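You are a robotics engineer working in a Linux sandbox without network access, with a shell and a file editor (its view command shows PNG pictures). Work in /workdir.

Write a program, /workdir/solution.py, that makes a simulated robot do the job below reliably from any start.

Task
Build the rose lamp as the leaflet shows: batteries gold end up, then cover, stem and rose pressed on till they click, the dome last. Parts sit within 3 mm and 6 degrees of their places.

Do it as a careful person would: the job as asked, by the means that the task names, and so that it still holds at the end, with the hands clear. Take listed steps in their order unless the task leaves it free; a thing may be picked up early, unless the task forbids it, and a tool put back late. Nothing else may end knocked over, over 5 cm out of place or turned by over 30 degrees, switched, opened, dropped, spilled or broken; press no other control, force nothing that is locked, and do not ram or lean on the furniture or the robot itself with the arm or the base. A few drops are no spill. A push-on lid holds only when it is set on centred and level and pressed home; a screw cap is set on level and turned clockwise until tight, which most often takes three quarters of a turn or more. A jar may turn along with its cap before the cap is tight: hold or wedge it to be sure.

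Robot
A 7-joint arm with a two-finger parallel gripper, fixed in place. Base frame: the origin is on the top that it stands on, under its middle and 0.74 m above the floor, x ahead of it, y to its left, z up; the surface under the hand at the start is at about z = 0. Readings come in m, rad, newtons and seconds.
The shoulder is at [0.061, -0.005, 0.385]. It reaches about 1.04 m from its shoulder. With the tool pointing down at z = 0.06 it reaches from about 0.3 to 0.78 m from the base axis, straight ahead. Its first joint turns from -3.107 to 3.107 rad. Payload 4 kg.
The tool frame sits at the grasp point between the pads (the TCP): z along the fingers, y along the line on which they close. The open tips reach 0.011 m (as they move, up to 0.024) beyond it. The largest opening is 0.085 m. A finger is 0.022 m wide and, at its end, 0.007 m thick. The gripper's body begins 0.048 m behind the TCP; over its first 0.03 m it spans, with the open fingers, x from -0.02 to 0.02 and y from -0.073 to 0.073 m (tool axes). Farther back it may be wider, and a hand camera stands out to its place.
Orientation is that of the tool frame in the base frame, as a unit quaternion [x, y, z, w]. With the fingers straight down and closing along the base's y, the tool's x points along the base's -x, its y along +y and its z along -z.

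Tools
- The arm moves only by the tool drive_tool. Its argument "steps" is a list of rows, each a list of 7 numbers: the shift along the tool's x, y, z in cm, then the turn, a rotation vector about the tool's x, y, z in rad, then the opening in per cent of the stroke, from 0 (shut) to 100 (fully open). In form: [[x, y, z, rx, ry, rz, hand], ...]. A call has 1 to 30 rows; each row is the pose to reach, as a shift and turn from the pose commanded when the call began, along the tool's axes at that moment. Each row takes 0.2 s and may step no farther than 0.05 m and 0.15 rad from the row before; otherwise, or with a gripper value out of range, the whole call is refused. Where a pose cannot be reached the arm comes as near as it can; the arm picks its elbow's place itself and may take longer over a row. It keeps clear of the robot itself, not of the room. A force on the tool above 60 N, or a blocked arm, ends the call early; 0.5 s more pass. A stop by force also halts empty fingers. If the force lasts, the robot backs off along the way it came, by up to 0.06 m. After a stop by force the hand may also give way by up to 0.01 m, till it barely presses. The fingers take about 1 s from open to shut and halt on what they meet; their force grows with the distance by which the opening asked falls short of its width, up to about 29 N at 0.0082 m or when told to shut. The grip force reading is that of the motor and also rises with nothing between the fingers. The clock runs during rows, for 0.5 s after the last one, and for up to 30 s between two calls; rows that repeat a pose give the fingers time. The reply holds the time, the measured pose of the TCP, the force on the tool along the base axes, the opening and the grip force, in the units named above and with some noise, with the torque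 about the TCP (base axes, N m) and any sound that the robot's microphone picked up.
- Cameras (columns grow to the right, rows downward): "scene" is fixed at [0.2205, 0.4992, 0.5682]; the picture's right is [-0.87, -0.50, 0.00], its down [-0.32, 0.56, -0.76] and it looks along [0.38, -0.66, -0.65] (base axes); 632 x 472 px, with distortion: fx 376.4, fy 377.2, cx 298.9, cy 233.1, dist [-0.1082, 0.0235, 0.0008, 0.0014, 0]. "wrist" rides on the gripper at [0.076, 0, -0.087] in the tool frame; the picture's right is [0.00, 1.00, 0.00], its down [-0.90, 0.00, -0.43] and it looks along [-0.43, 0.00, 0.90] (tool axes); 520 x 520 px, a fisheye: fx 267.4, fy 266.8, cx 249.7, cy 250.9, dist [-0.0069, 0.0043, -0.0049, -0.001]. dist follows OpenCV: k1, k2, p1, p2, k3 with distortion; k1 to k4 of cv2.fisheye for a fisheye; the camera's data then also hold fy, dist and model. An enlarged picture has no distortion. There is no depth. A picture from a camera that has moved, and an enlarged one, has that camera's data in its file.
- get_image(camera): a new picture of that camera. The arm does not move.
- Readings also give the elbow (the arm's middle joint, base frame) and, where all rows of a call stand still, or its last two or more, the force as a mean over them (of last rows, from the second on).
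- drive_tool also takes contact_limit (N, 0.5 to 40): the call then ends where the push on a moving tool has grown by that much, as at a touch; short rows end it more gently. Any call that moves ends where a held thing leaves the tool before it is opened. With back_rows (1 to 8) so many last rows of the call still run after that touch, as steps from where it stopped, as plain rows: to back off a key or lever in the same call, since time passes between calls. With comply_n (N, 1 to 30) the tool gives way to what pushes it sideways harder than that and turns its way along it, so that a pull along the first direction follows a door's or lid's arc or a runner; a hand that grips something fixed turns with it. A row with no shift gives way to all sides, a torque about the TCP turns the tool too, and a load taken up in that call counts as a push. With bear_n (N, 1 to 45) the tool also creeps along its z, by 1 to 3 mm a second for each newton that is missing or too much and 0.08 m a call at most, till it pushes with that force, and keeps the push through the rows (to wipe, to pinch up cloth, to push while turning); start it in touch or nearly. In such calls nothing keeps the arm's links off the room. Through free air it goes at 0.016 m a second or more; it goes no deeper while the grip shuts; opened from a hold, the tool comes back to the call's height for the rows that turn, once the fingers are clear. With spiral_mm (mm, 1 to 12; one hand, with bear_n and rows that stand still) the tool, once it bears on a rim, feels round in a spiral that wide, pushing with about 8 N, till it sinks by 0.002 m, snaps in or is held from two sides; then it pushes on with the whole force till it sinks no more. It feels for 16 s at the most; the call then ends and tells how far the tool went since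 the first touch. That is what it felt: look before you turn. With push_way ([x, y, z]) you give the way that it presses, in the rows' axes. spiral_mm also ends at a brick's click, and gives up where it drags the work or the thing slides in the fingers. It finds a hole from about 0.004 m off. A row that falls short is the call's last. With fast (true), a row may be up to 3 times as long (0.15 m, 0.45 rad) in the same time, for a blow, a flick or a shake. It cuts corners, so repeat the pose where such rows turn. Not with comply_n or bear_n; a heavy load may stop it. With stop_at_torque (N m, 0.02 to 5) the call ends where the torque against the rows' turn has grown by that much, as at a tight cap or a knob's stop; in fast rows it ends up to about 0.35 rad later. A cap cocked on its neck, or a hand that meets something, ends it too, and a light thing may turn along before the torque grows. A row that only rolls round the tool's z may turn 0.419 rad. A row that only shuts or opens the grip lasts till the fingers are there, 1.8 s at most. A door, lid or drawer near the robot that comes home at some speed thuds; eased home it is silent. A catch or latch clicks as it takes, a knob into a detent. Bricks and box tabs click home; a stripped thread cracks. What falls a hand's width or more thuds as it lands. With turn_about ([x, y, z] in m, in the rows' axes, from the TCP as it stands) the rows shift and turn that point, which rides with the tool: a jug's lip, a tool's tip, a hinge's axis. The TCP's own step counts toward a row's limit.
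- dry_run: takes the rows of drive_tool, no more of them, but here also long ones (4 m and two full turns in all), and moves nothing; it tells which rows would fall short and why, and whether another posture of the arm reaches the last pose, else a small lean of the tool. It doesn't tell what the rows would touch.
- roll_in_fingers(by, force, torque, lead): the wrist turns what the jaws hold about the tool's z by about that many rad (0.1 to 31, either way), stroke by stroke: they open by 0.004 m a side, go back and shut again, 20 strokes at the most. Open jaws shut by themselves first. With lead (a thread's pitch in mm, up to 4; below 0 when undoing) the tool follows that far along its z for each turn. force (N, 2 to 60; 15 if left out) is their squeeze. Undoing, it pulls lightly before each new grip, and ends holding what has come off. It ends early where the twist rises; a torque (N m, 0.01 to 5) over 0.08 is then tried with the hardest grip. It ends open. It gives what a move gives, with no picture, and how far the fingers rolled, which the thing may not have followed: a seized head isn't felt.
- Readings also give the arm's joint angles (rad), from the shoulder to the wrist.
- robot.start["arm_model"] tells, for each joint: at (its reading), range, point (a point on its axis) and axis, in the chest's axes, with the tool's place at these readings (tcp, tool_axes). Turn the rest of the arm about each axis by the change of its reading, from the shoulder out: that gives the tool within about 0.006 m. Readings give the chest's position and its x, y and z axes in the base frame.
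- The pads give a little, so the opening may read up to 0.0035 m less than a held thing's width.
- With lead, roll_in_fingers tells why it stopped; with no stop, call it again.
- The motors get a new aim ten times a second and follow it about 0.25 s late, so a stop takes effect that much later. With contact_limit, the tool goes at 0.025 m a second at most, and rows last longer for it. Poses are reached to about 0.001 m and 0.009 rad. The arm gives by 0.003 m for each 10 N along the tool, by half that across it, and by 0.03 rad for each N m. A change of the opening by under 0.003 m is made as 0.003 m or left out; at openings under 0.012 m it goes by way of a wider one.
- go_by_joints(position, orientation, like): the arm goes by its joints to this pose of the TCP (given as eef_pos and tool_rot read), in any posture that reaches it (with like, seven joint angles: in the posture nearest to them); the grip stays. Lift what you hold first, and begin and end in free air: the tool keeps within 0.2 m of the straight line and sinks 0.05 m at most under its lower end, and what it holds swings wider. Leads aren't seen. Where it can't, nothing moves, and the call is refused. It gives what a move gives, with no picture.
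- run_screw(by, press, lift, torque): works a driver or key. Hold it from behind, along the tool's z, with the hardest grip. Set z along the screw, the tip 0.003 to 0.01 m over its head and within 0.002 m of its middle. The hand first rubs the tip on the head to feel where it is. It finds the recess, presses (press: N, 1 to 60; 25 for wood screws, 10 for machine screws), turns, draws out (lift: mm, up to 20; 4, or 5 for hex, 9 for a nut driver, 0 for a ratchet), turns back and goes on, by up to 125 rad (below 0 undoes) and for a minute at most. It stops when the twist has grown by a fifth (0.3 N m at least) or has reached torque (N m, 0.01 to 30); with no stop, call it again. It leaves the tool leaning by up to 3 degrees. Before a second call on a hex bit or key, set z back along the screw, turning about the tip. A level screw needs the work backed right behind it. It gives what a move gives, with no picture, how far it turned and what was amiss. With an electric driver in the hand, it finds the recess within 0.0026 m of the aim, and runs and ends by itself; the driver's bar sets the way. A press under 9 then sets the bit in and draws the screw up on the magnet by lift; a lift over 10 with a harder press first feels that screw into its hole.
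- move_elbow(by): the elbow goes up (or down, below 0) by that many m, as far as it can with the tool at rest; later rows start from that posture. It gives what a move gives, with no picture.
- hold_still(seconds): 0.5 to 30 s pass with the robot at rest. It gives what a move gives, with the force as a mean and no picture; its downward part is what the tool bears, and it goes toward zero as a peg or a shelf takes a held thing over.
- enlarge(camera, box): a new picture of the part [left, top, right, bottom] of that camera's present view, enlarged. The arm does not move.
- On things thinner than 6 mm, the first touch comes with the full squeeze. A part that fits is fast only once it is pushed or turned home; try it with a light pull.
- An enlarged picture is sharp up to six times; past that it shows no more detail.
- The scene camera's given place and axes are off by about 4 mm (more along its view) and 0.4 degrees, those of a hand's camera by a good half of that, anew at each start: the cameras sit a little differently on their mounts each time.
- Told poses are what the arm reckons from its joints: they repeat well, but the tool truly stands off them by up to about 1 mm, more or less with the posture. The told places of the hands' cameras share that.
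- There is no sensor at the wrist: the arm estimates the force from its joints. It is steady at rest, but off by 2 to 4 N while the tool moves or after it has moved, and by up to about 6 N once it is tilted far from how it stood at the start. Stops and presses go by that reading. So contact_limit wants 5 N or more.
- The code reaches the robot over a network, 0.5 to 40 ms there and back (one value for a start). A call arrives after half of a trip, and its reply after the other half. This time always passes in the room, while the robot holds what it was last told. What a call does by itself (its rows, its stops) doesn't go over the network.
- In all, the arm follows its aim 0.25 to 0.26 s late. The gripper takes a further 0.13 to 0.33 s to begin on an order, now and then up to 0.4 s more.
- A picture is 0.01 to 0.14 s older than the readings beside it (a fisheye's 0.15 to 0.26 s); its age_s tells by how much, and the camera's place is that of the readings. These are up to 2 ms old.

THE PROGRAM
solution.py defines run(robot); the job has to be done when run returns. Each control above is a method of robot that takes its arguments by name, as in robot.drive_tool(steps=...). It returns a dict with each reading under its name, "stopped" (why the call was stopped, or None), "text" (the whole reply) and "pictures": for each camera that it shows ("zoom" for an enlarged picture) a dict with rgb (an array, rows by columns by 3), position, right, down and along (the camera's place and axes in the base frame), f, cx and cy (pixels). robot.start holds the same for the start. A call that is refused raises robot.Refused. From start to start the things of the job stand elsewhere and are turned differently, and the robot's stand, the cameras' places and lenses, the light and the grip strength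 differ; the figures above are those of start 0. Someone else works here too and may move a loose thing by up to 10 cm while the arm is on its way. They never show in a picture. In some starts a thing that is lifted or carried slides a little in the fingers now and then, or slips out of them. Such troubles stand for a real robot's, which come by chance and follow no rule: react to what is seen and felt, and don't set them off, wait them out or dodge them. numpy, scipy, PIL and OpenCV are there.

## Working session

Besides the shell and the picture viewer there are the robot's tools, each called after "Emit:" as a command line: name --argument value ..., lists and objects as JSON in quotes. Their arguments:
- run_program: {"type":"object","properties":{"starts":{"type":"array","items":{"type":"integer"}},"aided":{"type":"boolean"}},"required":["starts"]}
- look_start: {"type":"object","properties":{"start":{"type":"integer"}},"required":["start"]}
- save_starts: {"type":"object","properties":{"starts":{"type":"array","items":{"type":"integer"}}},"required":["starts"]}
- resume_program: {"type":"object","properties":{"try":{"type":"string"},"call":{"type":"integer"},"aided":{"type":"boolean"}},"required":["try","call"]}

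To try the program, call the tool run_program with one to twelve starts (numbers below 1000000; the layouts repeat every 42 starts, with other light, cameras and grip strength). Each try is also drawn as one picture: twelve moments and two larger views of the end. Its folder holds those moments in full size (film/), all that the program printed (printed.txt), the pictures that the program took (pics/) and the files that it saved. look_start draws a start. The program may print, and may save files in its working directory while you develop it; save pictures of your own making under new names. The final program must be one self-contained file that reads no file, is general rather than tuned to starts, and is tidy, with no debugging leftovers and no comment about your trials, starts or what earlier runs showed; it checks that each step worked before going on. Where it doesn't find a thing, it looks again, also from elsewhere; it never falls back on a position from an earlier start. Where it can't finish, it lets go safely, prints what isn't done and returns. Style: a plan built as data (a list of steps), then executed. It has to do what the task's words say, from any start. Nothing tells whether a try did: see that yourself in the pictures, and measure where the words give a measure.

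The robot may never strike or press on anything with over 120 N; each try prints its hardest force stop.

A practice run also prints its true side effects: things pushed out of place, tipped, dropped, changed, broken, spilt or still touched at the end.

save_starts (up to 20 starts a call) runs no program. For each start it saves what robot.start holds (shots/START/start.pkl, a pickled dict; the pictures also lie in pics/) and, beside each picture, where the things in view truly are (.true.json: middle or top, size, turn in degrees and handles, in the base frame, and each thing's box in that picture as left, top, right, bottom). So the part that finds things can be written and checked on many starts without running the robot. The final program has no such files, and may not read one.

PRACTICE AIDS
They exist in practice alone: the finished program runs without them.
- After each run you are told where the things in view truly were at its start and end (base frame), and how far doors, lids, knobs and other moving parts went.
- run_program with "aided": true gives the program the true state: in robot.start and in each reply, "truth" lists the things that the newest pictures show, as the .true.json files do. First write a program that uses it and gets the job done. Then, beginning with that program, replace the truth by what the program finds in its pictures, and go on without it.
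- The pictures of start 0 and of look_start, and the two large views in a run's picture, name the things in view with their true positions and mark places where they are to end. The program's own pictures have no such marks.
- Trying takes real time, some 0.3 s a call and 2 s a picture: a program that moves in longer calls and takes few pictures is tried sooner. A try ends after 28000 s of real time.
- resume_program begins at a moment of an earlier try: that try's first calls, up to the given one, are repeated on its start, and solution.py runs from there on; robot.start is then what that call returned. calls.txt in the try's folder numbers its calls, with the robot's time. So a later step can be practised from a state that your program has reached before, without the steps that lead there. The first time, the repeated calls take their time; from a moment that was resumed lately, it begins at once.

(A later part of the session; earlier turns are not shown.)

```bash
cd /workdir && cat src/f_find.py src/g_room.py
```

```text
# ---------------------------------------------------------------- finding things

CELL = 0.005
GRID = np.stack(np.meshgrid(np.arange(-0.2, 1.15, CELL), np.arange(-1.0, 1.0, CELL), [0.0]), -1)[:, :, 0]


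def map_of(views, colour, height=0.0):
    """A colour as seen from straight above, for what lies at this height."""
    total, count = np.zeros((2, *GRID.shape[:2]), np.float32)
    for view in views:
        pixels = view.pixels(GRID + height * UP)
        seen = view.shows(pixels) * sample(view.clear().astype(np.float32), pixels)
        total += seen * sample(view.colour(colour), pixels)
        count += seen
    return total / np.maximum(count, 1)


def match_plate(image, fields, yaws):
    """Where a pattern of rectangles (weight, x from, x to, y from, y to) fits a map best, and how well."""
    reach = int(np.hypot(*np.abs(np.array(fields)[:, 1:].reshape(-1, 2, 2)).max(axis=(0, 2))) / CELL) + 1
    offsets = CELL * np.stack(np.meshgrid(*[np.arange(-reach, reach + 1)] * 2, [0]), -1)[:, :, 0]

    def best_at(yaw):
        x, y, _ = np.moveaxis(offsets @ rot_z(yaw), -1, 0)
        pattern = sum(w * soft(np.minimum(x - x0, x1 - x), CELL / 2) * soft(np.minimum(y - y0, y1 - y), CELL / 2)
                      for w, x0, x1, y0, y1 in fields)
        score = cv2.filter2D(image, -1, pattern / pattern.clip(0).sum(), borderType=cv2.BORDER_CONSTANT)
        cell = np.unravel_index(score.argmax(), score.shape)
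        return score[cell], yaw, cell

    _, yaw, _ = max(map(best_at, yaws))
    score, yaw, cell = max(map(best_at, yaw + rad(np.arange(-4, 5))))
    return Pose(GRID[cell], rot_z(yaw)), score


def find_board(views):
    x, y, _ = BOARD
    fields = [(2, -x, x, -y, y), (-1, -x - 0.03, x + 0.03, -y - 0.03, y + 0.03)]
    return match_plate(map_of(views, "board", BOARD_TOP), fields, rad(np.arange(0, 180, 6)))


def find_table(views):
    """The cells of the grid that belong to the table's top."""
    wood = cv2.morphologyEx((map_of(views, "table") > 0.5).astype(np.uint8), cv2.MORPH_CLOSE, np.ones((3, 3)))
    borders, _ = cv2.findContours(wood, cv2.RETR_EXTERNAL, cv2.CHAIN_APPROX_NONE)
    return cv2.fillPoly(np.zeros_like(wood), sorted(borders, key=cv2.contourArea)[-1:], 1)


def find_leaflet(views, table, board):
    """The middle of the leaflet's lower edge, with y pointing to its back. It stands at one end of the board."""
    within = np.zeros_like(table)
    if table.any():
        cv2.fillConvexPoly(within, cv2.convexHull(cv2.findNonZero(table)), 1)
    within = cv2.erode(within, np.ones((5, 5))) * (np.linalg.norm(GRID - board.p, axis=2) < 0.5)
    fields = [(2, -0.21, 0.21, 0, 0.04), (-1, -0.25, 0.25, -0.03, 0.04)]
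    under = np.all(np.abs(board.inv().at(GRID)[..., :2]) < BOARD[:2], axis=2)
    image = np.where(table | under, -1, within * map_of(views, "paper")).astype(np.float32)
    return match_plate(image / 2, fields, board.yaw + np.add.outer([0, np.pi], rad(np.arange(-18, 19, 6))).ravel())


class Search:
    """Looks for parts in some pictures, leaving out what the known things account for."""

    def __init__(self, room, views, known):
        self.room, self.views, self.known = room, views, list(known)
        self.masks = {}

    def free(self, view, colour):
        if (view, colour) not in self.masks:
            taken = np.zeros(view.rgb.shape[:2], np.uint8)
            for thing in self.known:
                if colour in thing.kind.colours and (thing.middle - view.pose.p) @ view.pose.axis > 0.03:
                    window, labels = thing.kind.shape.stamp(view, thing.pose, thing.floor)
                    width = 1 + 2 * int(1 + 0.002 * view.f[0] / np.linalg.norm(thing.middle - view.pose.p))
                    mine = (thing.kind.shape.colours == colour)[labels].astype(np.uint8)
                    taken[window] |= cv2.dilate(mine, np.ones((width, width), np.uint8))
            self.masks[view, colour] = view.clear() & (taken == 0)
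        return self.masks[view, colour]

    def agreement(self, thing, view):
        """How well the colours in a picture agree with a thing, from 0 to 1; None where it can't tell."""
        if not view.shows(view.pixels(thing.middle), 8):
            return None
        shape = thing.kind.shape
        window, labels = shape.stamp(view, thing.pose, thing.floor)
        both = either = shown = drawn = 0
        for colour in thing.kind.colours:
            mine = (shape.colours == colour)[labels]
            free = self.free(view, colour)[window] & ~shape.vague[labels]
            seen = view.colour(colour)[window] * free
            area, overlap = np.count_nonzero(mine & free), seen[mine].sum()
            both, either = both + overlap, either + area + seen.sum() - overlap
            shown, drawn = shown + area, drawn + np.count_nonzero(mine)
        return both / either if shown > max(10, 0.4 * drawn) else None

    def likeness(self, thing):
        """The agreement over all pictures, leaving out the worst few: there it may be hidden."""
        scores = sorted(s for s in (self.agreement(thing, view) for view in self.views) if s is not None)
        scores = scores[len(scores) // 3:]
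        return sum(scores) / max(len(scores), min(2, len(self.views)))

    def blobs(self, view, kind):
        """The middles of the patches in a picture that have the colour and about the size of a kind."""
        colour = kind.colours[0]
        mask = ((view.colour(colour) > 0.4) & self.free(view, colour)).astype(np.uint8)
        _, _, stats, centres = cv2.connectedComponentsWithStats(mask)
        spots = view.ground(centres[1:], kind.middle / 1000)
        size = np.sqrt(stats[1:, cv2.CC_STAT_AREA]) * np.linalg.norm(spots - view.pose.p, axis=1) / view.f[0]
        return centres[1:][(size > max(0.005, 0.6e-3 * kind.bulk[-1][0])) & (size < 0.11) & (stats[1:, -1] > 12)]

    def guesses(self, name, view, pixel):
        """For each way that a part may rest under a pixel: the part, turned in the ways that differ."""
        kind = KIT[name]
        for floor in (0.0, BOARD_TOP, FELT, DECK):
            sunk = [Rest(0, -kind.sockets[floor])] if floor in kind.sockets else []
            for tilt, foot, turn, _ in kind.rests + sunk:
                R = rot_y(rad(tilt)) @ rot_z(rad(turn))
                spot = view.ground(pixel, floor + (foot + kind.middle * R[2, 2]) / 1000)
                if self.room.may_rest(spot, floor):
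                    yaws = np.arange(12) * np.pi / 6 if tilt % 180 else [0] if name != "leaf" else np.arange(8) * np.pi / 8
                    turned = [rot_z(yaw) @ R for yaw in yaws]
                    yield [Thing(name, Pose(spot - R[:, 2] * kind.middle / 1000, R), floor) for R in turned]

    def polish(self, thing):
        """Shifts and turns a guess for as long as it gets more likely."""
        best = self.likeness(thing)
        turns = thing.name == "leaf" or abs(thing.pose.axis[2]) < 0.95
        moves = [(0.002, 0, 0), (0, 0.002, 0), (0, 0, 0.16)][:3 if turns else 2]
        for scale, move, sign in product((1, 1, 0.5), moves, (1, -1)):
            x, y, yaw = scale * sign * np.array(move)
            for _ in range(4):
                about = Pose(thing.middle)
                other = Thing(thing.name, about @ Pose([x, y, 0], rot_z(yaw)) @ about.inv() @ thing.pose, thing.floor)
                score = self.likeness(other)
                if score <= best:
                    break
                best, thing = score, other
        return best, thing

    def candidates(self, name, near=None, radius=0.03):
        """The likely places of a kind, best first, each with its likeness."""
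        found, tried = [], set()
        for view in self.views:
            for pixel in self.blobs(view, KIT[name]):
                for turned in self.guesses(name, view, pixel):
                    spot = turned[0].middle
                    cell = (*np.round(spot / [0.004, 0.004, 0.001]), round(turned[0].pose.axis[2], 1))
                    if cell in tried or (near is not None and np.linalg.norm((spot - near)[:2]) > radius):
                        continue
                    score, k = max((self.agreement(thing, view) or 0, k) for k, thing in enumerate(turned))
                    if score > 0.15:
                        tried.add(cell)
                        found.append((self.likeness(turned[k]), turned[k]))
        chosen = []
        for score, thing in sorted(found, key=lambda pair: -pair[0]):
            if score > 0.12 and len(chosen) < 4 + 2 * KIT[name].count and not any(
                    np.all(np.abs(thing.middle - other.middle) < [0.01, 0.01, 0.001])
                    and abs(thing.pose.axis[2] - other.pose.axis[2]) < 0.2 for other in chosen):
                chosen.append(thing)
        return sorted(map(self.polish, chosen), key=lambda pair: -pair[0])

    def accept(self, thing):
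        self.known.append(thing)
        self.masks = {key: mask for key, mask in self.masks.items() if key[1] not in thing.kind.colours}


# ---------------------------------------------------------------- the room and the ways through it

# The table stands in a corner of the room, under a shelf. In the leaflet's axes:
CORNER = np.array([0.75, 0.18])
SHELF = np.array([0.0, -0.02, 0.7])  # its lower front edge


class Room:
    """What is known to stand where."""

    def __init__(self, chain):
        self.chain = chain
        self.board = self.leaflet = self.table = None
        self.things = []
        self.held = self.grasp = None
        self.slots = []  # the poses on the board in which leaves have stood
        self.dead_ends = []  # places that the wrist did not get to

    @property
    def base(self):
        return next((thing for thing in self.things if thing.name == "base"), None)

    def loose(self, name):
        return [thing for thing in self.things if thing.name == name and thing.seat is None]

    def fitted(self):
        return [thing for thing in self.things if thing.seat is not None]

    def missing(self, name):
        return KIT[name].count - sum(thing.name == name for thing in self.things)

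    def set_base(self, pose):
        self.base.pose = pose
        for thing in self.fitted():
            thing.pose = pose @ thing.seat

    def fixtures(self):
        """The table; the robot's plate, mast and trunk; the board; the leaflet, the walls and the shelf."""
        trunk = Pose(self.chain.shoulder * [1, 1, 0])
        solids = [solid(ORIGIN, (-3, -3, -1), (3, 3, 0)), solid(ORIGIN, (-0.1, -0.14, 0), (0.13, 0.23, 0.11)),
                  solid(Pose([-0.05, 0.17, 0]), (-0.04, -0.04, 0), (0.04, 0.04, 2), True),
                  solid(trunk, (-0.07, -0.07, 0), (0.07, 0.07, 0.45), True),
                  solid(self.board, -BOARD, BOARD + BOARD_TOP * UP)]
        if self.leaflet:
            slope = self.leaflet @ Pose([0, 0, 0], spin([rad(55), 0, 0]))
            shelf = np.vstack([solid(self.leaflet @ Pose(SHELF, spin([turn, 0, 0])), (-3, 0, -3), (3, 3, 3))
                               for turn in rad([0, 45, 90])])[[0, 1, 4, 7]]
            solids += [solid(slope, (-0.235, -0.01, -0.3), (0.235, 0.335, 0.004)),
                       solid(self.leaflet, (CORNER[0], -3, -1), (3, 3, 2)),
                       solid(self.leaflet, (-3, CORNER[1], -1), (3, 3, 2)), shelf]
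        return solids

    def solids(self, *without):
        standing = [thing for thing in self.things if thing not in (self.held, *without)]
        return self.fixtures() + [s for thing in standing for s in thing.solids()]

    def screens(self, thing):
        """The solids that may hide a thing."""
        return self.solids(thing, *[other for other in self.things if other.name == "dome"])[4:]

    def load(self):
        """Points on what is held, in the tool's axes."""
        return self.grasp.tool.inv().at(self.held.points()) if self.held else None

    def may_rest(self, spot, floor):
        """Whether there is something of this height under a spot."""
        if np.hypot(spot[0], spot[1]) > 1.05:
            return False
        if self.leaflet:
            x, y, _ = self.leaflet.inv().at(spot)
            if y > (0.002 if abs(x) < 0.23 else 0.19):
                return False
        if floor in (FELT, DECK):
            away = np.linalg.norm((spot - self.base.pose.p)[:2]) if self.base else 1.0
            return away < 0.028 if floor == DECK else 0.024 < away < 0.055
        beyond = np.max(np.abs(self.board.inv().at(spot)[:2]) - BOARD[:2])
        return (beyond < 0) == (floor == BOARD_TOP)

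    def arm_room(self, obstacles, tool):
        """The room to spare round the forearm. It is below 0 where the arm doesn't reach."""
        if self.chain.joints(tool) is None:
            return -1.0
        return np.min(obstacles.gap(self.chain.forearm(tool)) - np.linspace(0.08, 0.055, 9))

    def strain(self, obstacles, tool):
        """A cost for working from a pose where the forearm has little room, or which it did not get to before."""
        spare = self.arm_room(obstacles, tool)
        if spare < 0.01:
            return np.inf
        wrist = self.chain.forearm(tool)[-1]
        return 25 * max(0, 0.04 - spare) + 3 * sum(np.linalg.norm(wrist - end) < 0.08 for end in self.dead_ends)

    def clearance(self, obstacles, tool, opening, load=None):
        """The room to spare round the hand and round a load, given as points in the tool's axes.
        It is below 0 where the forearm has no room."""
        if self.arm_room(obstacles, tool) < 0:
            return -1.0
        points, needs = hand_points(round(opening, 3))
        gap = np.min(obstacles.gap(tool.at(points)) - needs)
        return gap if load is None else min(gap, obstacles.gap(tool.at(load)).min())

    def leeway(self, path):
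        """How far the elbow may stray along a path without coming near the shelf."""
        elbows = [self.chain.elbow(q) for q in map(self.chain.joints, path) if q is not None]
        gap = SHELF[1] - max((self.leaflet.inv().at(elbow)[1] for elbow in elbows), default=0)
        return np.clip(gap - 0.1, 0.025, 0.07)

    def ascent(self, pose, height, stride=0.02):
        """Poses that lead up to a height, drawn toward the arm's base where its reach runs out."""
        path = [pose]
        for step in line(pose, pose.raised(height - pose.p[2]), stride) if height > pose.p[2] else []:
            pose = pose.raised(step.p[2] - pose.p[2])
            while self.chain.stretch(pose) > 0.986:
                pose = pose.moved(0.002 * level(self.chain.inward(pose.p)))
            path.append(pose)
        return path

    def hop(self, start, end, opening, lowest):
        """Poses that lead up, across at the lowest height that is clear, and down again."""
        obstacles, load = Solids(self.solids()), self.load()
        for height in np.arange(max(lowest, min(start.p[2], end.p[2])), 0.4, 0.015):
            up, down = self.ascent(start, height), self.ascent(end, height)[::-1]
            across = self.chain.arc(up[-1], down[0])
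            if across and all(self.clearance(obstacles, pose, opening, load) > 0.012 for pose in up[1:][-1:] + across[::-1]):
                return (up[1:] + up[-1:] if up[1:] else []) + across + down + down[1:][-1:]
        return None

    def route(self, start, end, opening, lowest=0.0):
        """A clear way in one hop or else in two, by a place nearer to the arm's base. None where there is none."""
        path = self.hop(start, end, opening, lowest)
        across = not path and self.chain.arc(start, end)
        for pull, share, height in product((0.0, 0.08, 0.16, 0.24), (0.5, 0.2, 0.8), (0.22, 0.3)) if across else []:
            on_way = across[int(share * len(across))]
            via = on_way.raised(height - on_way.p[2]).moved(pull * level(self.chain.inward(on_way.p)))
            if self.chain.ease(via) > 0.1 and self.clearance(Solids(self.solids()), via, opening, self.load()) > 0.02:
                first = self.hop(start, via, opening, lowest)
                second = first and self.hop(via, end, opening, lowest)
                if second:
                    return first + second
        return path

    def viewpoints(self, point, distances, here, opening, sights=(), thing=None):
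        """Tool poses from which the camera sees a point, the best first: near, and aslant, and from
        another side than the earlier sights, and not along a leaf's edge."""
        inward, now = self.chain.inward(point), self.chain.joints(here)
        obstacles, screens, load = Solids(self.solids()), Solids(self.screens(thing)), self.load()
        options = []
        leans = [(0, lean, 0) for lean in (0, 0.35, 0.7, -0.17, -0.35)] + list(product((-0.3, 0.3), (0, -0.25), [0]))
        for distance, lean, turn in product(distances, leans, np.arange(-2.4, 2.5, 0.4)):
            R = rot_z(inward) @ spin(lean) @ aim(turn)
            tool = Pose(point - distance * R[:, 2], R)
            ease = self.chain.ease(tool)
            if ease > 0.15:
                eye = tool.at(CAMERA.p)
                sight = unit(point - eye)
                cost = (8 * distance + 0.5 * abs(lean[1]) + 2 * abs(lean[0]) + max(0, 0.5 - ease)
                        + 2 * max(0, 0.4 - angle_between(sight, -UP))
                        + 3 * sum(max(0, 0.75 - angle_between(sight, other)) for other in sights)
                        + (0 if now is None else 0.1 * np.abs(self.chain.joints(tool) - now).sum())
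                        + 2 * screens.hide(eye, point[None] + 0.004 * UP)[0] + self.strain(obstacles, tool))
                if thing and thing.name == "leaf":
                    cost += 4 * max(0, 0.5 - abs(sight @ thing.pose.R[:, 0]))
                options.append((cost, len(options), tool))
        return (tool for cost, _, tool in sorted(options)
                if cost < np.inf and self.clearance(obstacles, tool, opening, load) > 0.015)

    def table_spots(self, apart):
        """Spots all over the table, as far as the arm reaches."""
        inside = cv2.distanceTransform(self.table, cv2.DIST_L2, 3) * CELL > 0.05
        away = np.linalg.norm((GRID - self.chain.shoulder)[..., :2], axis=2)
        spots = spread(GRID[::4, ::4][(inside & (away > 0.3) & (away < 0.8))[::4, ::4]], apart)
        return sorted(spots, key=lambda spot: wrap(self.chain.inward(spot) + np.pi))

    def free_spots(self, thing):
        """Places on the bare table, easy to reach and with room round them, the handiest first."""
        inside = cv2.distanceTransform(self.table, cv2.DIST_L2, 3) * CELL
        spots, inside = GRID[::6, ::6].reshape(-1, 3), inside[::6, ::6].ravel()
        room = np.minimum(Solids(self.solids(thing)[1:]).gap(spots + 0.01 * UP), inside)
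        cost = (4 * np.abs(np.linalg.norm((spots - self.chain.shoulder)[:, :2], axis=1) - 0.52)
                + np.linalg.norm(spots - thing.centre, axis=1) + 12 * np.maximum(0, 0.09 - room))
        return spread([spots[k] for k in np.argsort(cost) if room[k] > thing.radius + 0.015][:80], 0.08)[:4]
```

```bash
cd /workdir && cat src/h_plan.py src/i_scout.py
```

```text
# ---------------------------------------------------------------- choosing grasps

Grasp = namedtuple("Grasp", "tool width cost")  # the tool's pose in the part's axes
Stance = namedtuple("Stance", "cost tool opening")  # the tool's pose in the room, and how far the fingers may open
Move = namedtuple("Move", "cost grasp stance end")  # with the stance that comes next, and the part's pose at the end
HOP = 0.04  # the hand comes down on a stance, and leaves it, from this height


@lru_cache(maxsize=None)
def grasps_of(name):
    """All the ways to hold a kind of part."""
    grasps = []
    for grip in KIT[name].grips:
        width, depth = grip.width / 1000, grip.depth / 1000
        if grip.turn is None:
            for share, aside, side in product((1, 0.5), (0, 0.005, -0.005), (1, -1)):
                R = np.column_stack([[0, side, 0], [0, 0, side], [1, 0, 0]])
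                place = [share * depth - tip_reach(width), aside, width / 2]
                grasps.append(Grasp(Pose(place, R), width, 1.8 - 0.4 * share + 20 * abs(aside)))
            continue
        span, window = np.array(grip.span) / 1000, np.array(grip.window) / 1000
        for pitch in rad([pitch for pitch in range(-170, 181, 10) if abs(pitch) >= grip.pitch]):
            R = aim(0, pitch)
            tip = span.mean() * UP + 0.009 * R[:, 2]
            rise, side = PAD * abs(np.sin(pitch)), np.sign(pitch)
            tip[2] = np.clip(tip[2], window[0] + rise, max(window[0] + rise, window[1] - rise))
            if abs(np.sin(pitch)) > 0.49:
                tip[0] = side * min(side * tip[0], depth - PAD * abs(np.cos(pitch)))
            x, _, z = ((np.linspace(*span, 40)[:, None] * UP - tip) @ R).T
            touch = np.mean((np.abs(x) < PAD) & (z < 0) & (z > -0.036)) * np.ptp(span)
            if touch > min(0.006, 1.5 * depth):
                tool = Pose([0, 0, 0], rot_z(rad(grip.turn))) @ Pose(tip - tip_reach(width) * R[:, 2], R)
                grasps.append(Grasp(tool, width, 0.002 / min(touch, 0.012) + 0.3 * max(0, 4.5 - grip.depth)))
    return grasps


@lru_cache(maxsize=None)
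def turns_about_z(count):
    return np.array([rot_z(2 * np.pi * k / count) for k in range(count)])


class Planner:
    """Finds the grasp and the arm's stances to move one part from a pose to another.
    It may reckon without another part, and with some slack where the fingers could brush past things."""

    def __init__(self, room, thing, without=None, slack=0.0):
        self.room, self.thing, self.slack = room, thing, slack
        self.obstacles = Solids(room.solids(thing, without))
        self.reachable, self.best = {}, {}

    def options(self, grasp, pose):
        """The tool poses within reach that have this grasp on the part, each with a cost, cheapest first."""
        if (grasp, pose) not in self.reachable:
            if self.thing.name == "leaf":
                turns = turns_about_z(2)
            else:
                count = 24 if abs(pose.axis[2]) > 0.9 else 72
                turns = rot_z(np.arctan2(pose.R[2, 1], pose.R[2, 0])) @ turns_about_z(count)
            turned = pose.R @ turns
            _, roll, down = (turned[:, 2] @ grasp.tool.R).T
            options = []
            for k in np.flatnonzero((np.abs(roll) < 0.3) & (down < 0.02)):
                tool = Pose(pose.p, turned[k]) @ grasp.tool
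                ease = self.room.chain.ease(tool)
                if ease > 0.1:
                    lean = angle_between(tool.axis, -UP)
                    options.append((lean ** 2 + 2 * abs(roll[k]) + 2 * max(0, 0.3 - ease) + 0.15 * max(0, 1 - ease), tool))
            self.reachable[grasp, pose] = sorted(options, key=lambda option: option[0])
        return self.reachable[grasp, pose]

    def stance(self, grasp, pose):
        """The best of the options that keeps clear of all else, or None."""
        if (grasp, pose) not in self.best:
            best = None
            for cost, tool in self.options(grasp, pose):
                if best and cost >= best.cost:
                    break
                cost += self.room.strain(self.obstacles, tool.raised(HOP))
                if cost == np.inf or self.room.clearance(self.obstacles, tool, grasp.width) < -self.slack:
                    continue
                for spare, worry in ((0.016, 0.0), (0.007, 0.3)):
                    gap = min(self.room.clearance(self.obstacles, tool.raised(height), grasp.width + spare)
                              for height in (0.003, 0.02, HOP))
                    total = cost + worry + 1.5 * max(0, 1 - gap / 0.0045)
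                    if gap > 0.001 - self.slack and (best is None or total < best.cost):
                        best = Stance(total, tool, grasp.width + spare)
                    if gap > 0.004:
                        break
            self.best[grasp, pose] = best
        return self.best[grasp, pose]

    def move(self, start, end, limit=np.inf):
        """The cheapest move between two poses of the part (from None: as it is held) that costs less than the limit."""
        grasps, poses = (grasps_of(self.thing.name), [start, end]) if start else ([self.room.grasp], [end])
        bounds = [(grasp.cost + sum(self.options(grasp, pose)[0][0] for pose in poses), grasp)
                  for grasp in grasps if all(self.options(grasp, pose) for pose in poses)]
        best = None
        for bound, grasp in sorted(bounds, key=lambda pair: pair[0]):
            if bound < limit and all(self.stance(grasp, pose) for pose in poses):
                stances = [self.stance(grasp, pose) for pose in poses]
                cost = grasp.cost + sum(stance.cost for stance in stances)
                if cost < limit:
                    limit, best = cost, Move(cost, grasp, stances[0], end)
        return best

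    def resting_poses(self):
        """Poses in which the part may be put down: on the free table or, for a leaf, back in the board."""
        room, thing = self.room, self.thing
        poses = [room.board @ slot for slot in room.slots if thing.name == "leaf"]
        others = Solids([s for other in room.things if other is not thing for s in other.solids()])
        poses = [pose for pose in poses if others.gap(pose.at(thing.points())).min() > 0.003]
        for spot, (tilt, foot, turn, steady) in product(room.free_spots(thing), thing.kind.rests):
            for yaw in np.arange(steady * (12 if tilt % 180 else 1)) * np.pi / 6:
                R = rot_z(yaw) @ rot_y(rad(tilt)) @ rot_z(rad(turn))
                poses.append(Pose(spot + foot / 1000 * UP - R[:, 2] * [1, 1, 0] * thing.length / 2, R))
        return poses

    def next_move(self, seat):
        """Straight to the seat or, where there is none or that is too awkward, to a handy pose on the table."""
        start = None if self.thing is self.room.held else self.thing.pose
        best = seat and self.move(start, seat)
        limit = best.cost - 0.7 if best else np.inf
        if limit < 1.8:
            return best
        for rest in self.resting_poses():
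            first = self.move(start, rest, limit)
            if first:
                second = seat and self.move(rest, seat, limit - first.cost)
                total = first.cost + (second.cost if second else 20 + 5 * angle_between(rest.axis, UP))
                if total < limit:
                    best, limit = first, total
        return best


# ---------------------------------------------------------------- looking round

HIGH = 0.19  # at this height the empty hand passes over every part, wherever that stands
NARROW = 0.016  # fingers that are open this far hide little
Fit = namedtuple("Fit", "score likeness pose floor")


class Scout:
    """Takes the hand through the room and keeps what is known of the room true."""

    def __init__(self, robot):
        self.arm = Arm(robot)
        self.eye = Eye(self.arm)
        self.room = Room(self.arm.chain)
        self.calibrated = False
        self.searches = 0  # how often the whole table was searched in vain

    def travel(self, goal, path=None):
        arm, room = self.arm, self.room
        path = path or room.route(arm.pose, goal, arm.opening)
        try:
            if path is None:
                raise Blocked("no clear way leads there")
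            arm.sweep(path, room.leeway(path))
            if np.linalg.norm(arm.pose.p - goal.p) > 0.002:
                arm.go(goal)
            if np.linalg.norm(arm.pose.p - goal.p) > 0.005 or angle_between(arm.pose.R[0], goal.R[0]) > 0.05:
                raise Blocked("the arm did not get there")
        except Blocked:
            room.dead_ends.append(goal.at([0, 0, -arm.chain.hand]))
            raise

    def rise(self, height):
        """Goes straight up by this much, as far as the forearm has room."""
        arm, room = self.arm, self.room
        obstacles = Solids(room.fixtures())
        least = min(0, room.arm_room(obstacles, arm.pose))
        path = room.ascent(arm.pose, arm.pose.p[2] + height, 0.01)[1:]
        arm.follow(list(takewhile(lambda pose: room.arm_room(obstacles, pose) >= least, path)))

    def visit(self, point, distances, sights=(), thing=None, lowest=0.0):
        """Goes to where the camera sees a point. Gives the line of sight, or None where there is no such place."""
        arm = self.arm
        for tool, _ in zip(self.room.viewpoints(point, distances, arm.pose, arm.opening, sights, thing), range(8)):
            path = self.room.route(arm.pose, tool, arm.opening, lowest)
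            if path:
                self.travel(tool, path)
                return unit(point - tool.at(CAMERA.p))
        return None

    def masked(self, view):
        """A picture in which what is held counts as part of the hand, unless it is of glass."""
        room = self.room
        if room.held and room.held.name != "dome":
            room.held.pose = self.arm.pose @ room.grasp.tool.inv()
            view.hand += room.held.solids()
        return view

    def overviews(self, spots):
        """Whole pictures from high over some spots."""
        views = []
        for spot in spots:
            if self.visit(spot * [1, 1, 0], (0.22, 0.27, 0.32), lowest=HIGH) is not None:
                views.append(self.masked(self.eye.whole()))
        return views

    def close_views(self, thing, point, radius, count=2):
        """Enlarged pictures of the place round a point, from different sides."""
        views, sights = [], []
        for k in range(count):
            distances = (0.19, 0.24) if k == 2 else (0.075, 0.1, 0.13, 0.17, 0.22, 0.3)
            far = np.linalg.norm((self.arm.pose.p - point)[:2]) > 0.15
            sight = self.visit(point, distances, sights, thing, HIGH * far)
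            if sight is not None:
                sights.append(sight)
                views.append(self.masked(self.eye.zoom(point, radius)))
        return views

    def find_fixtures(self):
        """Finds the table, the board and the leaflet, keeping above the leaflet and below the shelf."""
        arm, room, chain = self.arm, self.room, self.arm.chain
        pictures = arm.robot.start["pictures"]
        room.board, score = find_board([View(pictures["scene"]), self.eye.view(pictures["wrist"])])
        bearing = chain.inward(room.board.p if score > 0.5 else arm.pose.p) + np.pi
        arm.asked = NARROW
        views = []
        for reach, turns in ((0.5, (-0.25, 0.0, 0.25)), (0.38, (0.8, 0.4, -0.4, -0.8))):
            for turn in turns:
                spot = chain.shoulder * [1, 1, 0] + reach * level(bearing + turn) + 0.29 * UP
                station = Pose(spot, aim(chain.inward(spot) - 1.2 * np.sign(turn)))
                arm.sweep(chain.arc(arm.pose, station, arm.q) + [station], 0.04)
                views.append(self.eye.whole())
            room.table = find_table(views)
            room.board, score = find_board(views)
            leaflet, other = find_leaflet(views, room.table, room.board)
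            if min(score, other) > 0.55:
                room.leaflet = leaflet
                self.place_board(views)
                return views
        self.searches += 1
        raise Trouble("the parts board and the leaflet are not to be seen")

    def place_board(self, views):
        room = self.room
        blockers = [s for thing in room.things if thing is not room.held for s in thing.solids()]
        for again in (False, True):
            pose, score = find_board(views) if again else (room.board, 1.0)
            pose, share = fit_outline(BOARD_SHAPE, pose, views, [0.005, 0.005, 1e-5, 1e-5, 1e-5, 0.03], blockers=blockers)
            if score > 0.55 and share > 0.4:
                room.board = pose if pose.R[0] @ room.board.R[0] > 0 else pose @ Pose(ORIGIN.p, rot_z(np.pi))
                return

    def search(self, views, thing=None):
        return Search(self.room, views, [other for other in self.room.things if other not in (thing, self.room.held)])

    def refit(self, thing, views, reach=0.005, mount=None, propped=False):
        """Corrects the pose of a resting thing by its outline. Gives the share of the outline that is seen.
        Its height and its tilt stay as they are, unless it may be propped on something."""
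        turns = thing.name in ("base", "leaf") or abs(thing.pose.axis[2]) < 0.95
        yaw = (0.03 if thing.name == "base" else 0.15) if turns else 1e-4
        leeway = [0.004, 0.004, 0.004, 0.15, 0.15, yaw] if propped else [0.004, 0.004, 1e-5, 1e-4, 1e-4, yaw]
        pose, share = fit_outline(thing.kind.shape, thing.pose, views, leeway, Pose(thing.centre), reach,
                                  self.room.screens(thing), mount)
        if thing.name == "base":
            self.room.set_base(pose)
        thing.pose = pose
        return share

    def locate(self, thing, views):
        """Gives a thing the pose, of those near its own, that suits the pictures best in colours and outline.
        Tells how well the colours agree."""
        search = self.search(views, thing)
        options = [search.polish(thing)] + search.candidates(thing.name, thing.middle, thing.radius + 0.03)
        options.sort(key=lambda pair: -pair[0])

        def try_out(pose, floor, propped=False):
            thing.pose, thing.floor = pose, floor
            share = self.refit(thing, views, 0.008 if thing.name == "base" else 0.005, propped=propped)
            likeness = search.likeness(thing)
            return Fit(likeness + share, likeness, thing.pose, floor)

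        starts = [(other.pose, other.floor) for score, other in options[:5] if score >= 0.6 * options[0][0]]
        best = max((try_out(*start) for start in starts), key=lambda fit: fit.score)
        if thing.name not in ("base", "dome"):
            free = try_out(best.pose, best.floor, True)
            differs = angle_between(free.pose.axis, best.pose.axis) > 0.12 or abs((free.pose.p - best.pose.p)[2]) > 0.003
            if differs and free.score > best.score + 0.1:
                best = free
        thing.pose, thing.floor = best.pose, best.floor
        return best.likeness

    def turn_base(self, views):
        """Finds how the base is turned: by its empty wells and slots, which are darker than what lies
        beside them, and by what stands in the others."""
        room, search = self.room, Search(self.room, views, [])
        fitted = room.fitted()
        covered = any(thing.name == "cover" for thing in fitted)
        shown = [thing for thing in fitted if thing.name == "leaf" or (thing.name == "battery" and not covered)]
        holes = [np.outer([1, 0.96, 1.04, 0.87, 1.13], slot) + FELT * UP for slot in SLOTS]
        if not covered:
            holes += [np.array([rot_z(rad(turn)) @ well for turn in (0, -8, 8, -60, 60)]) + DECK * UP for well in WELLS]
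        holes = [hole for hole in holes if all(np.linalg.norm((hole[0] - thing.seat.p)[:2]) > 0.005 for thing in fitted)]
        poses = [Pose(room.base.pose.p, rot_z(yaw)) for yaw in rad(np.arange(0, 360, 2))]
        scores = np.array([sum(search.likeness(Thing(thing.name, pose @ thing.seat)) for thing in shown) for pose in poses])
        for view, hole in product(views, holes):
            points = np.array([pose.at(hole) for pose in poses])
            hidden = Solids(view.hand + room.screens(room.base)).hide(view.pose.p, points.reshape(-1, 3))
            light = np.log(sample(hues(view.rgb)[2], view.pixels(points)))
            darker = np.clip(light[:, 3:].min(axis=1) - light[:, :3].min(axis=1), 0, 0.7)
            scores = scores + darker * ~hidden.reshape(len(poses), -1).any(axis=1) / len(views)
        room.set_base(poses[np.argmax(sum(np.roll(scores, k) for k in (-2, -1, 0, 1, 2)))])

    def turn_stem(self, stem, views):
        """Puts a lying stem the right way round: its light is paler than its plug."""
        ends = [stem.pose.at(np.linspace(*span, 8)[:, None] * UP) for span in ((0.003, 0.009), (0.035, 0.041))]
        plug, light = (np.mean([np.median(sample(view.rgb, view.pixels(end)[None])) for view in views]) for end in ends)
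        if plug > light:
            stem.pose = stem.pose @ Pose(stem.length * UP, rot_y(np.pi))

    def measure(self, thing):
        """Looks closely at a thing and corrects its pose. One that isn't there is forgotten."""
        first = thing.name == "base" and not self.calibrated
        before, fresh = thing.pose, not thing.views
        count = 4 if thing.name == "base" else 2 + min(thing.misses, 2)
        for _ in range(3):
            aimed = thing.centre
            thing.views = views = self.close_views(thing, aimed, thing.radius + 0.015, count)
            likeness = self.locate(thing, views) if views else 0.0
            if likeness < 0.25:
                break
            if np.linalg.norm(thing.centre - aimed) > 0.012:
                continue
            if thing.name == "base":
                self.room.set_base(Pose(thing.pose.p, before.R))
                if fresh or np.linalg.norm(thing.pose.p - before.p) > 0.003:
                    self.turn_base(views)
            if self.refit(thing, views, mount=self.eye.mount if first else None) < 0.12 or likeness < 0.35:
                break
            self.calibrated |= first
            if thing.name == "stem" and abs(thing.pose.axis[2]) < 0.7:
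                self.turn_stem(thing, views)
            return True
        self.room.things.remove(thing)
        return False

    def is_there(self, thing, view):
        """Whether a close picture shows a thing where it is thought to be, as far as it can tell."""
        search = self.search([view], thing)
        score, found = search.polish(thing)
        near = np.linalg.norm(found.middle - thing.middle) < 0.005
        return search.agreement(thing, view) is None or (score > 0.25 and near)

    def find_missing(self, views):
        """Adds the parts that the pictures show and the room lacks, and looks closely at the doubtful ones."""
        room, search, doubtful = self.room, self.search(views), []
        for name in KIT:
            for score, thing in search.candidates(name) if room.missing(name) else []:
                apart = all(Solids(other.solids()).gap(thing.middle[None])[0] > 0.004
                            for other in room.things if other.seat is None and other is not room.held)
                if score > 0.28 and apart and room.missing(name):
                    room.things.append(thing)
                    search.accept(thing)
                    if score < 0.45 or name == "base" or len(views) == 1:
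                        doubtful.append(thing)
        for thing in doubtful:
            self.measure(thing)

    def take_stock(self):
        """Checks that the board and every part are where they were, and looks for whatever isn't."""
        room = self.room
        views = [] if room.leaflet else self.find_fixtures()
        resting = [thing for thing in room.things if thing.seat is None and thing is not room.held]
        if resting:
            views = self.overviews(spread([room.board.p] + [thing.centre for thing in resting], 0.2))
            self.place_board(views)
        for thing in resting:
            search = self.search(views, thing)
            if max((search.agreement(thing, view) or 0 for view in views), default=0) < 0.3:
                self.measure(thing)
        corners = room.board.at([[x * BOARD[0], y * BOARD[1], 0] for x, y in ((1, 1), (1, -1), (-1, -1), (-1, 1))])
        for spots in (corners, None, room.table_spots(0.25), None, room.table_spots(0.15)):
            if not any(map(room.missing, KIT)):
                break
            views = [*views, *self.overviews([] if spots is None else spots)][-16:]
            self.find_missing([self.eye.scene()] if spots is None else views)
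        self.searches += any(map(room.missing, KIT))
```

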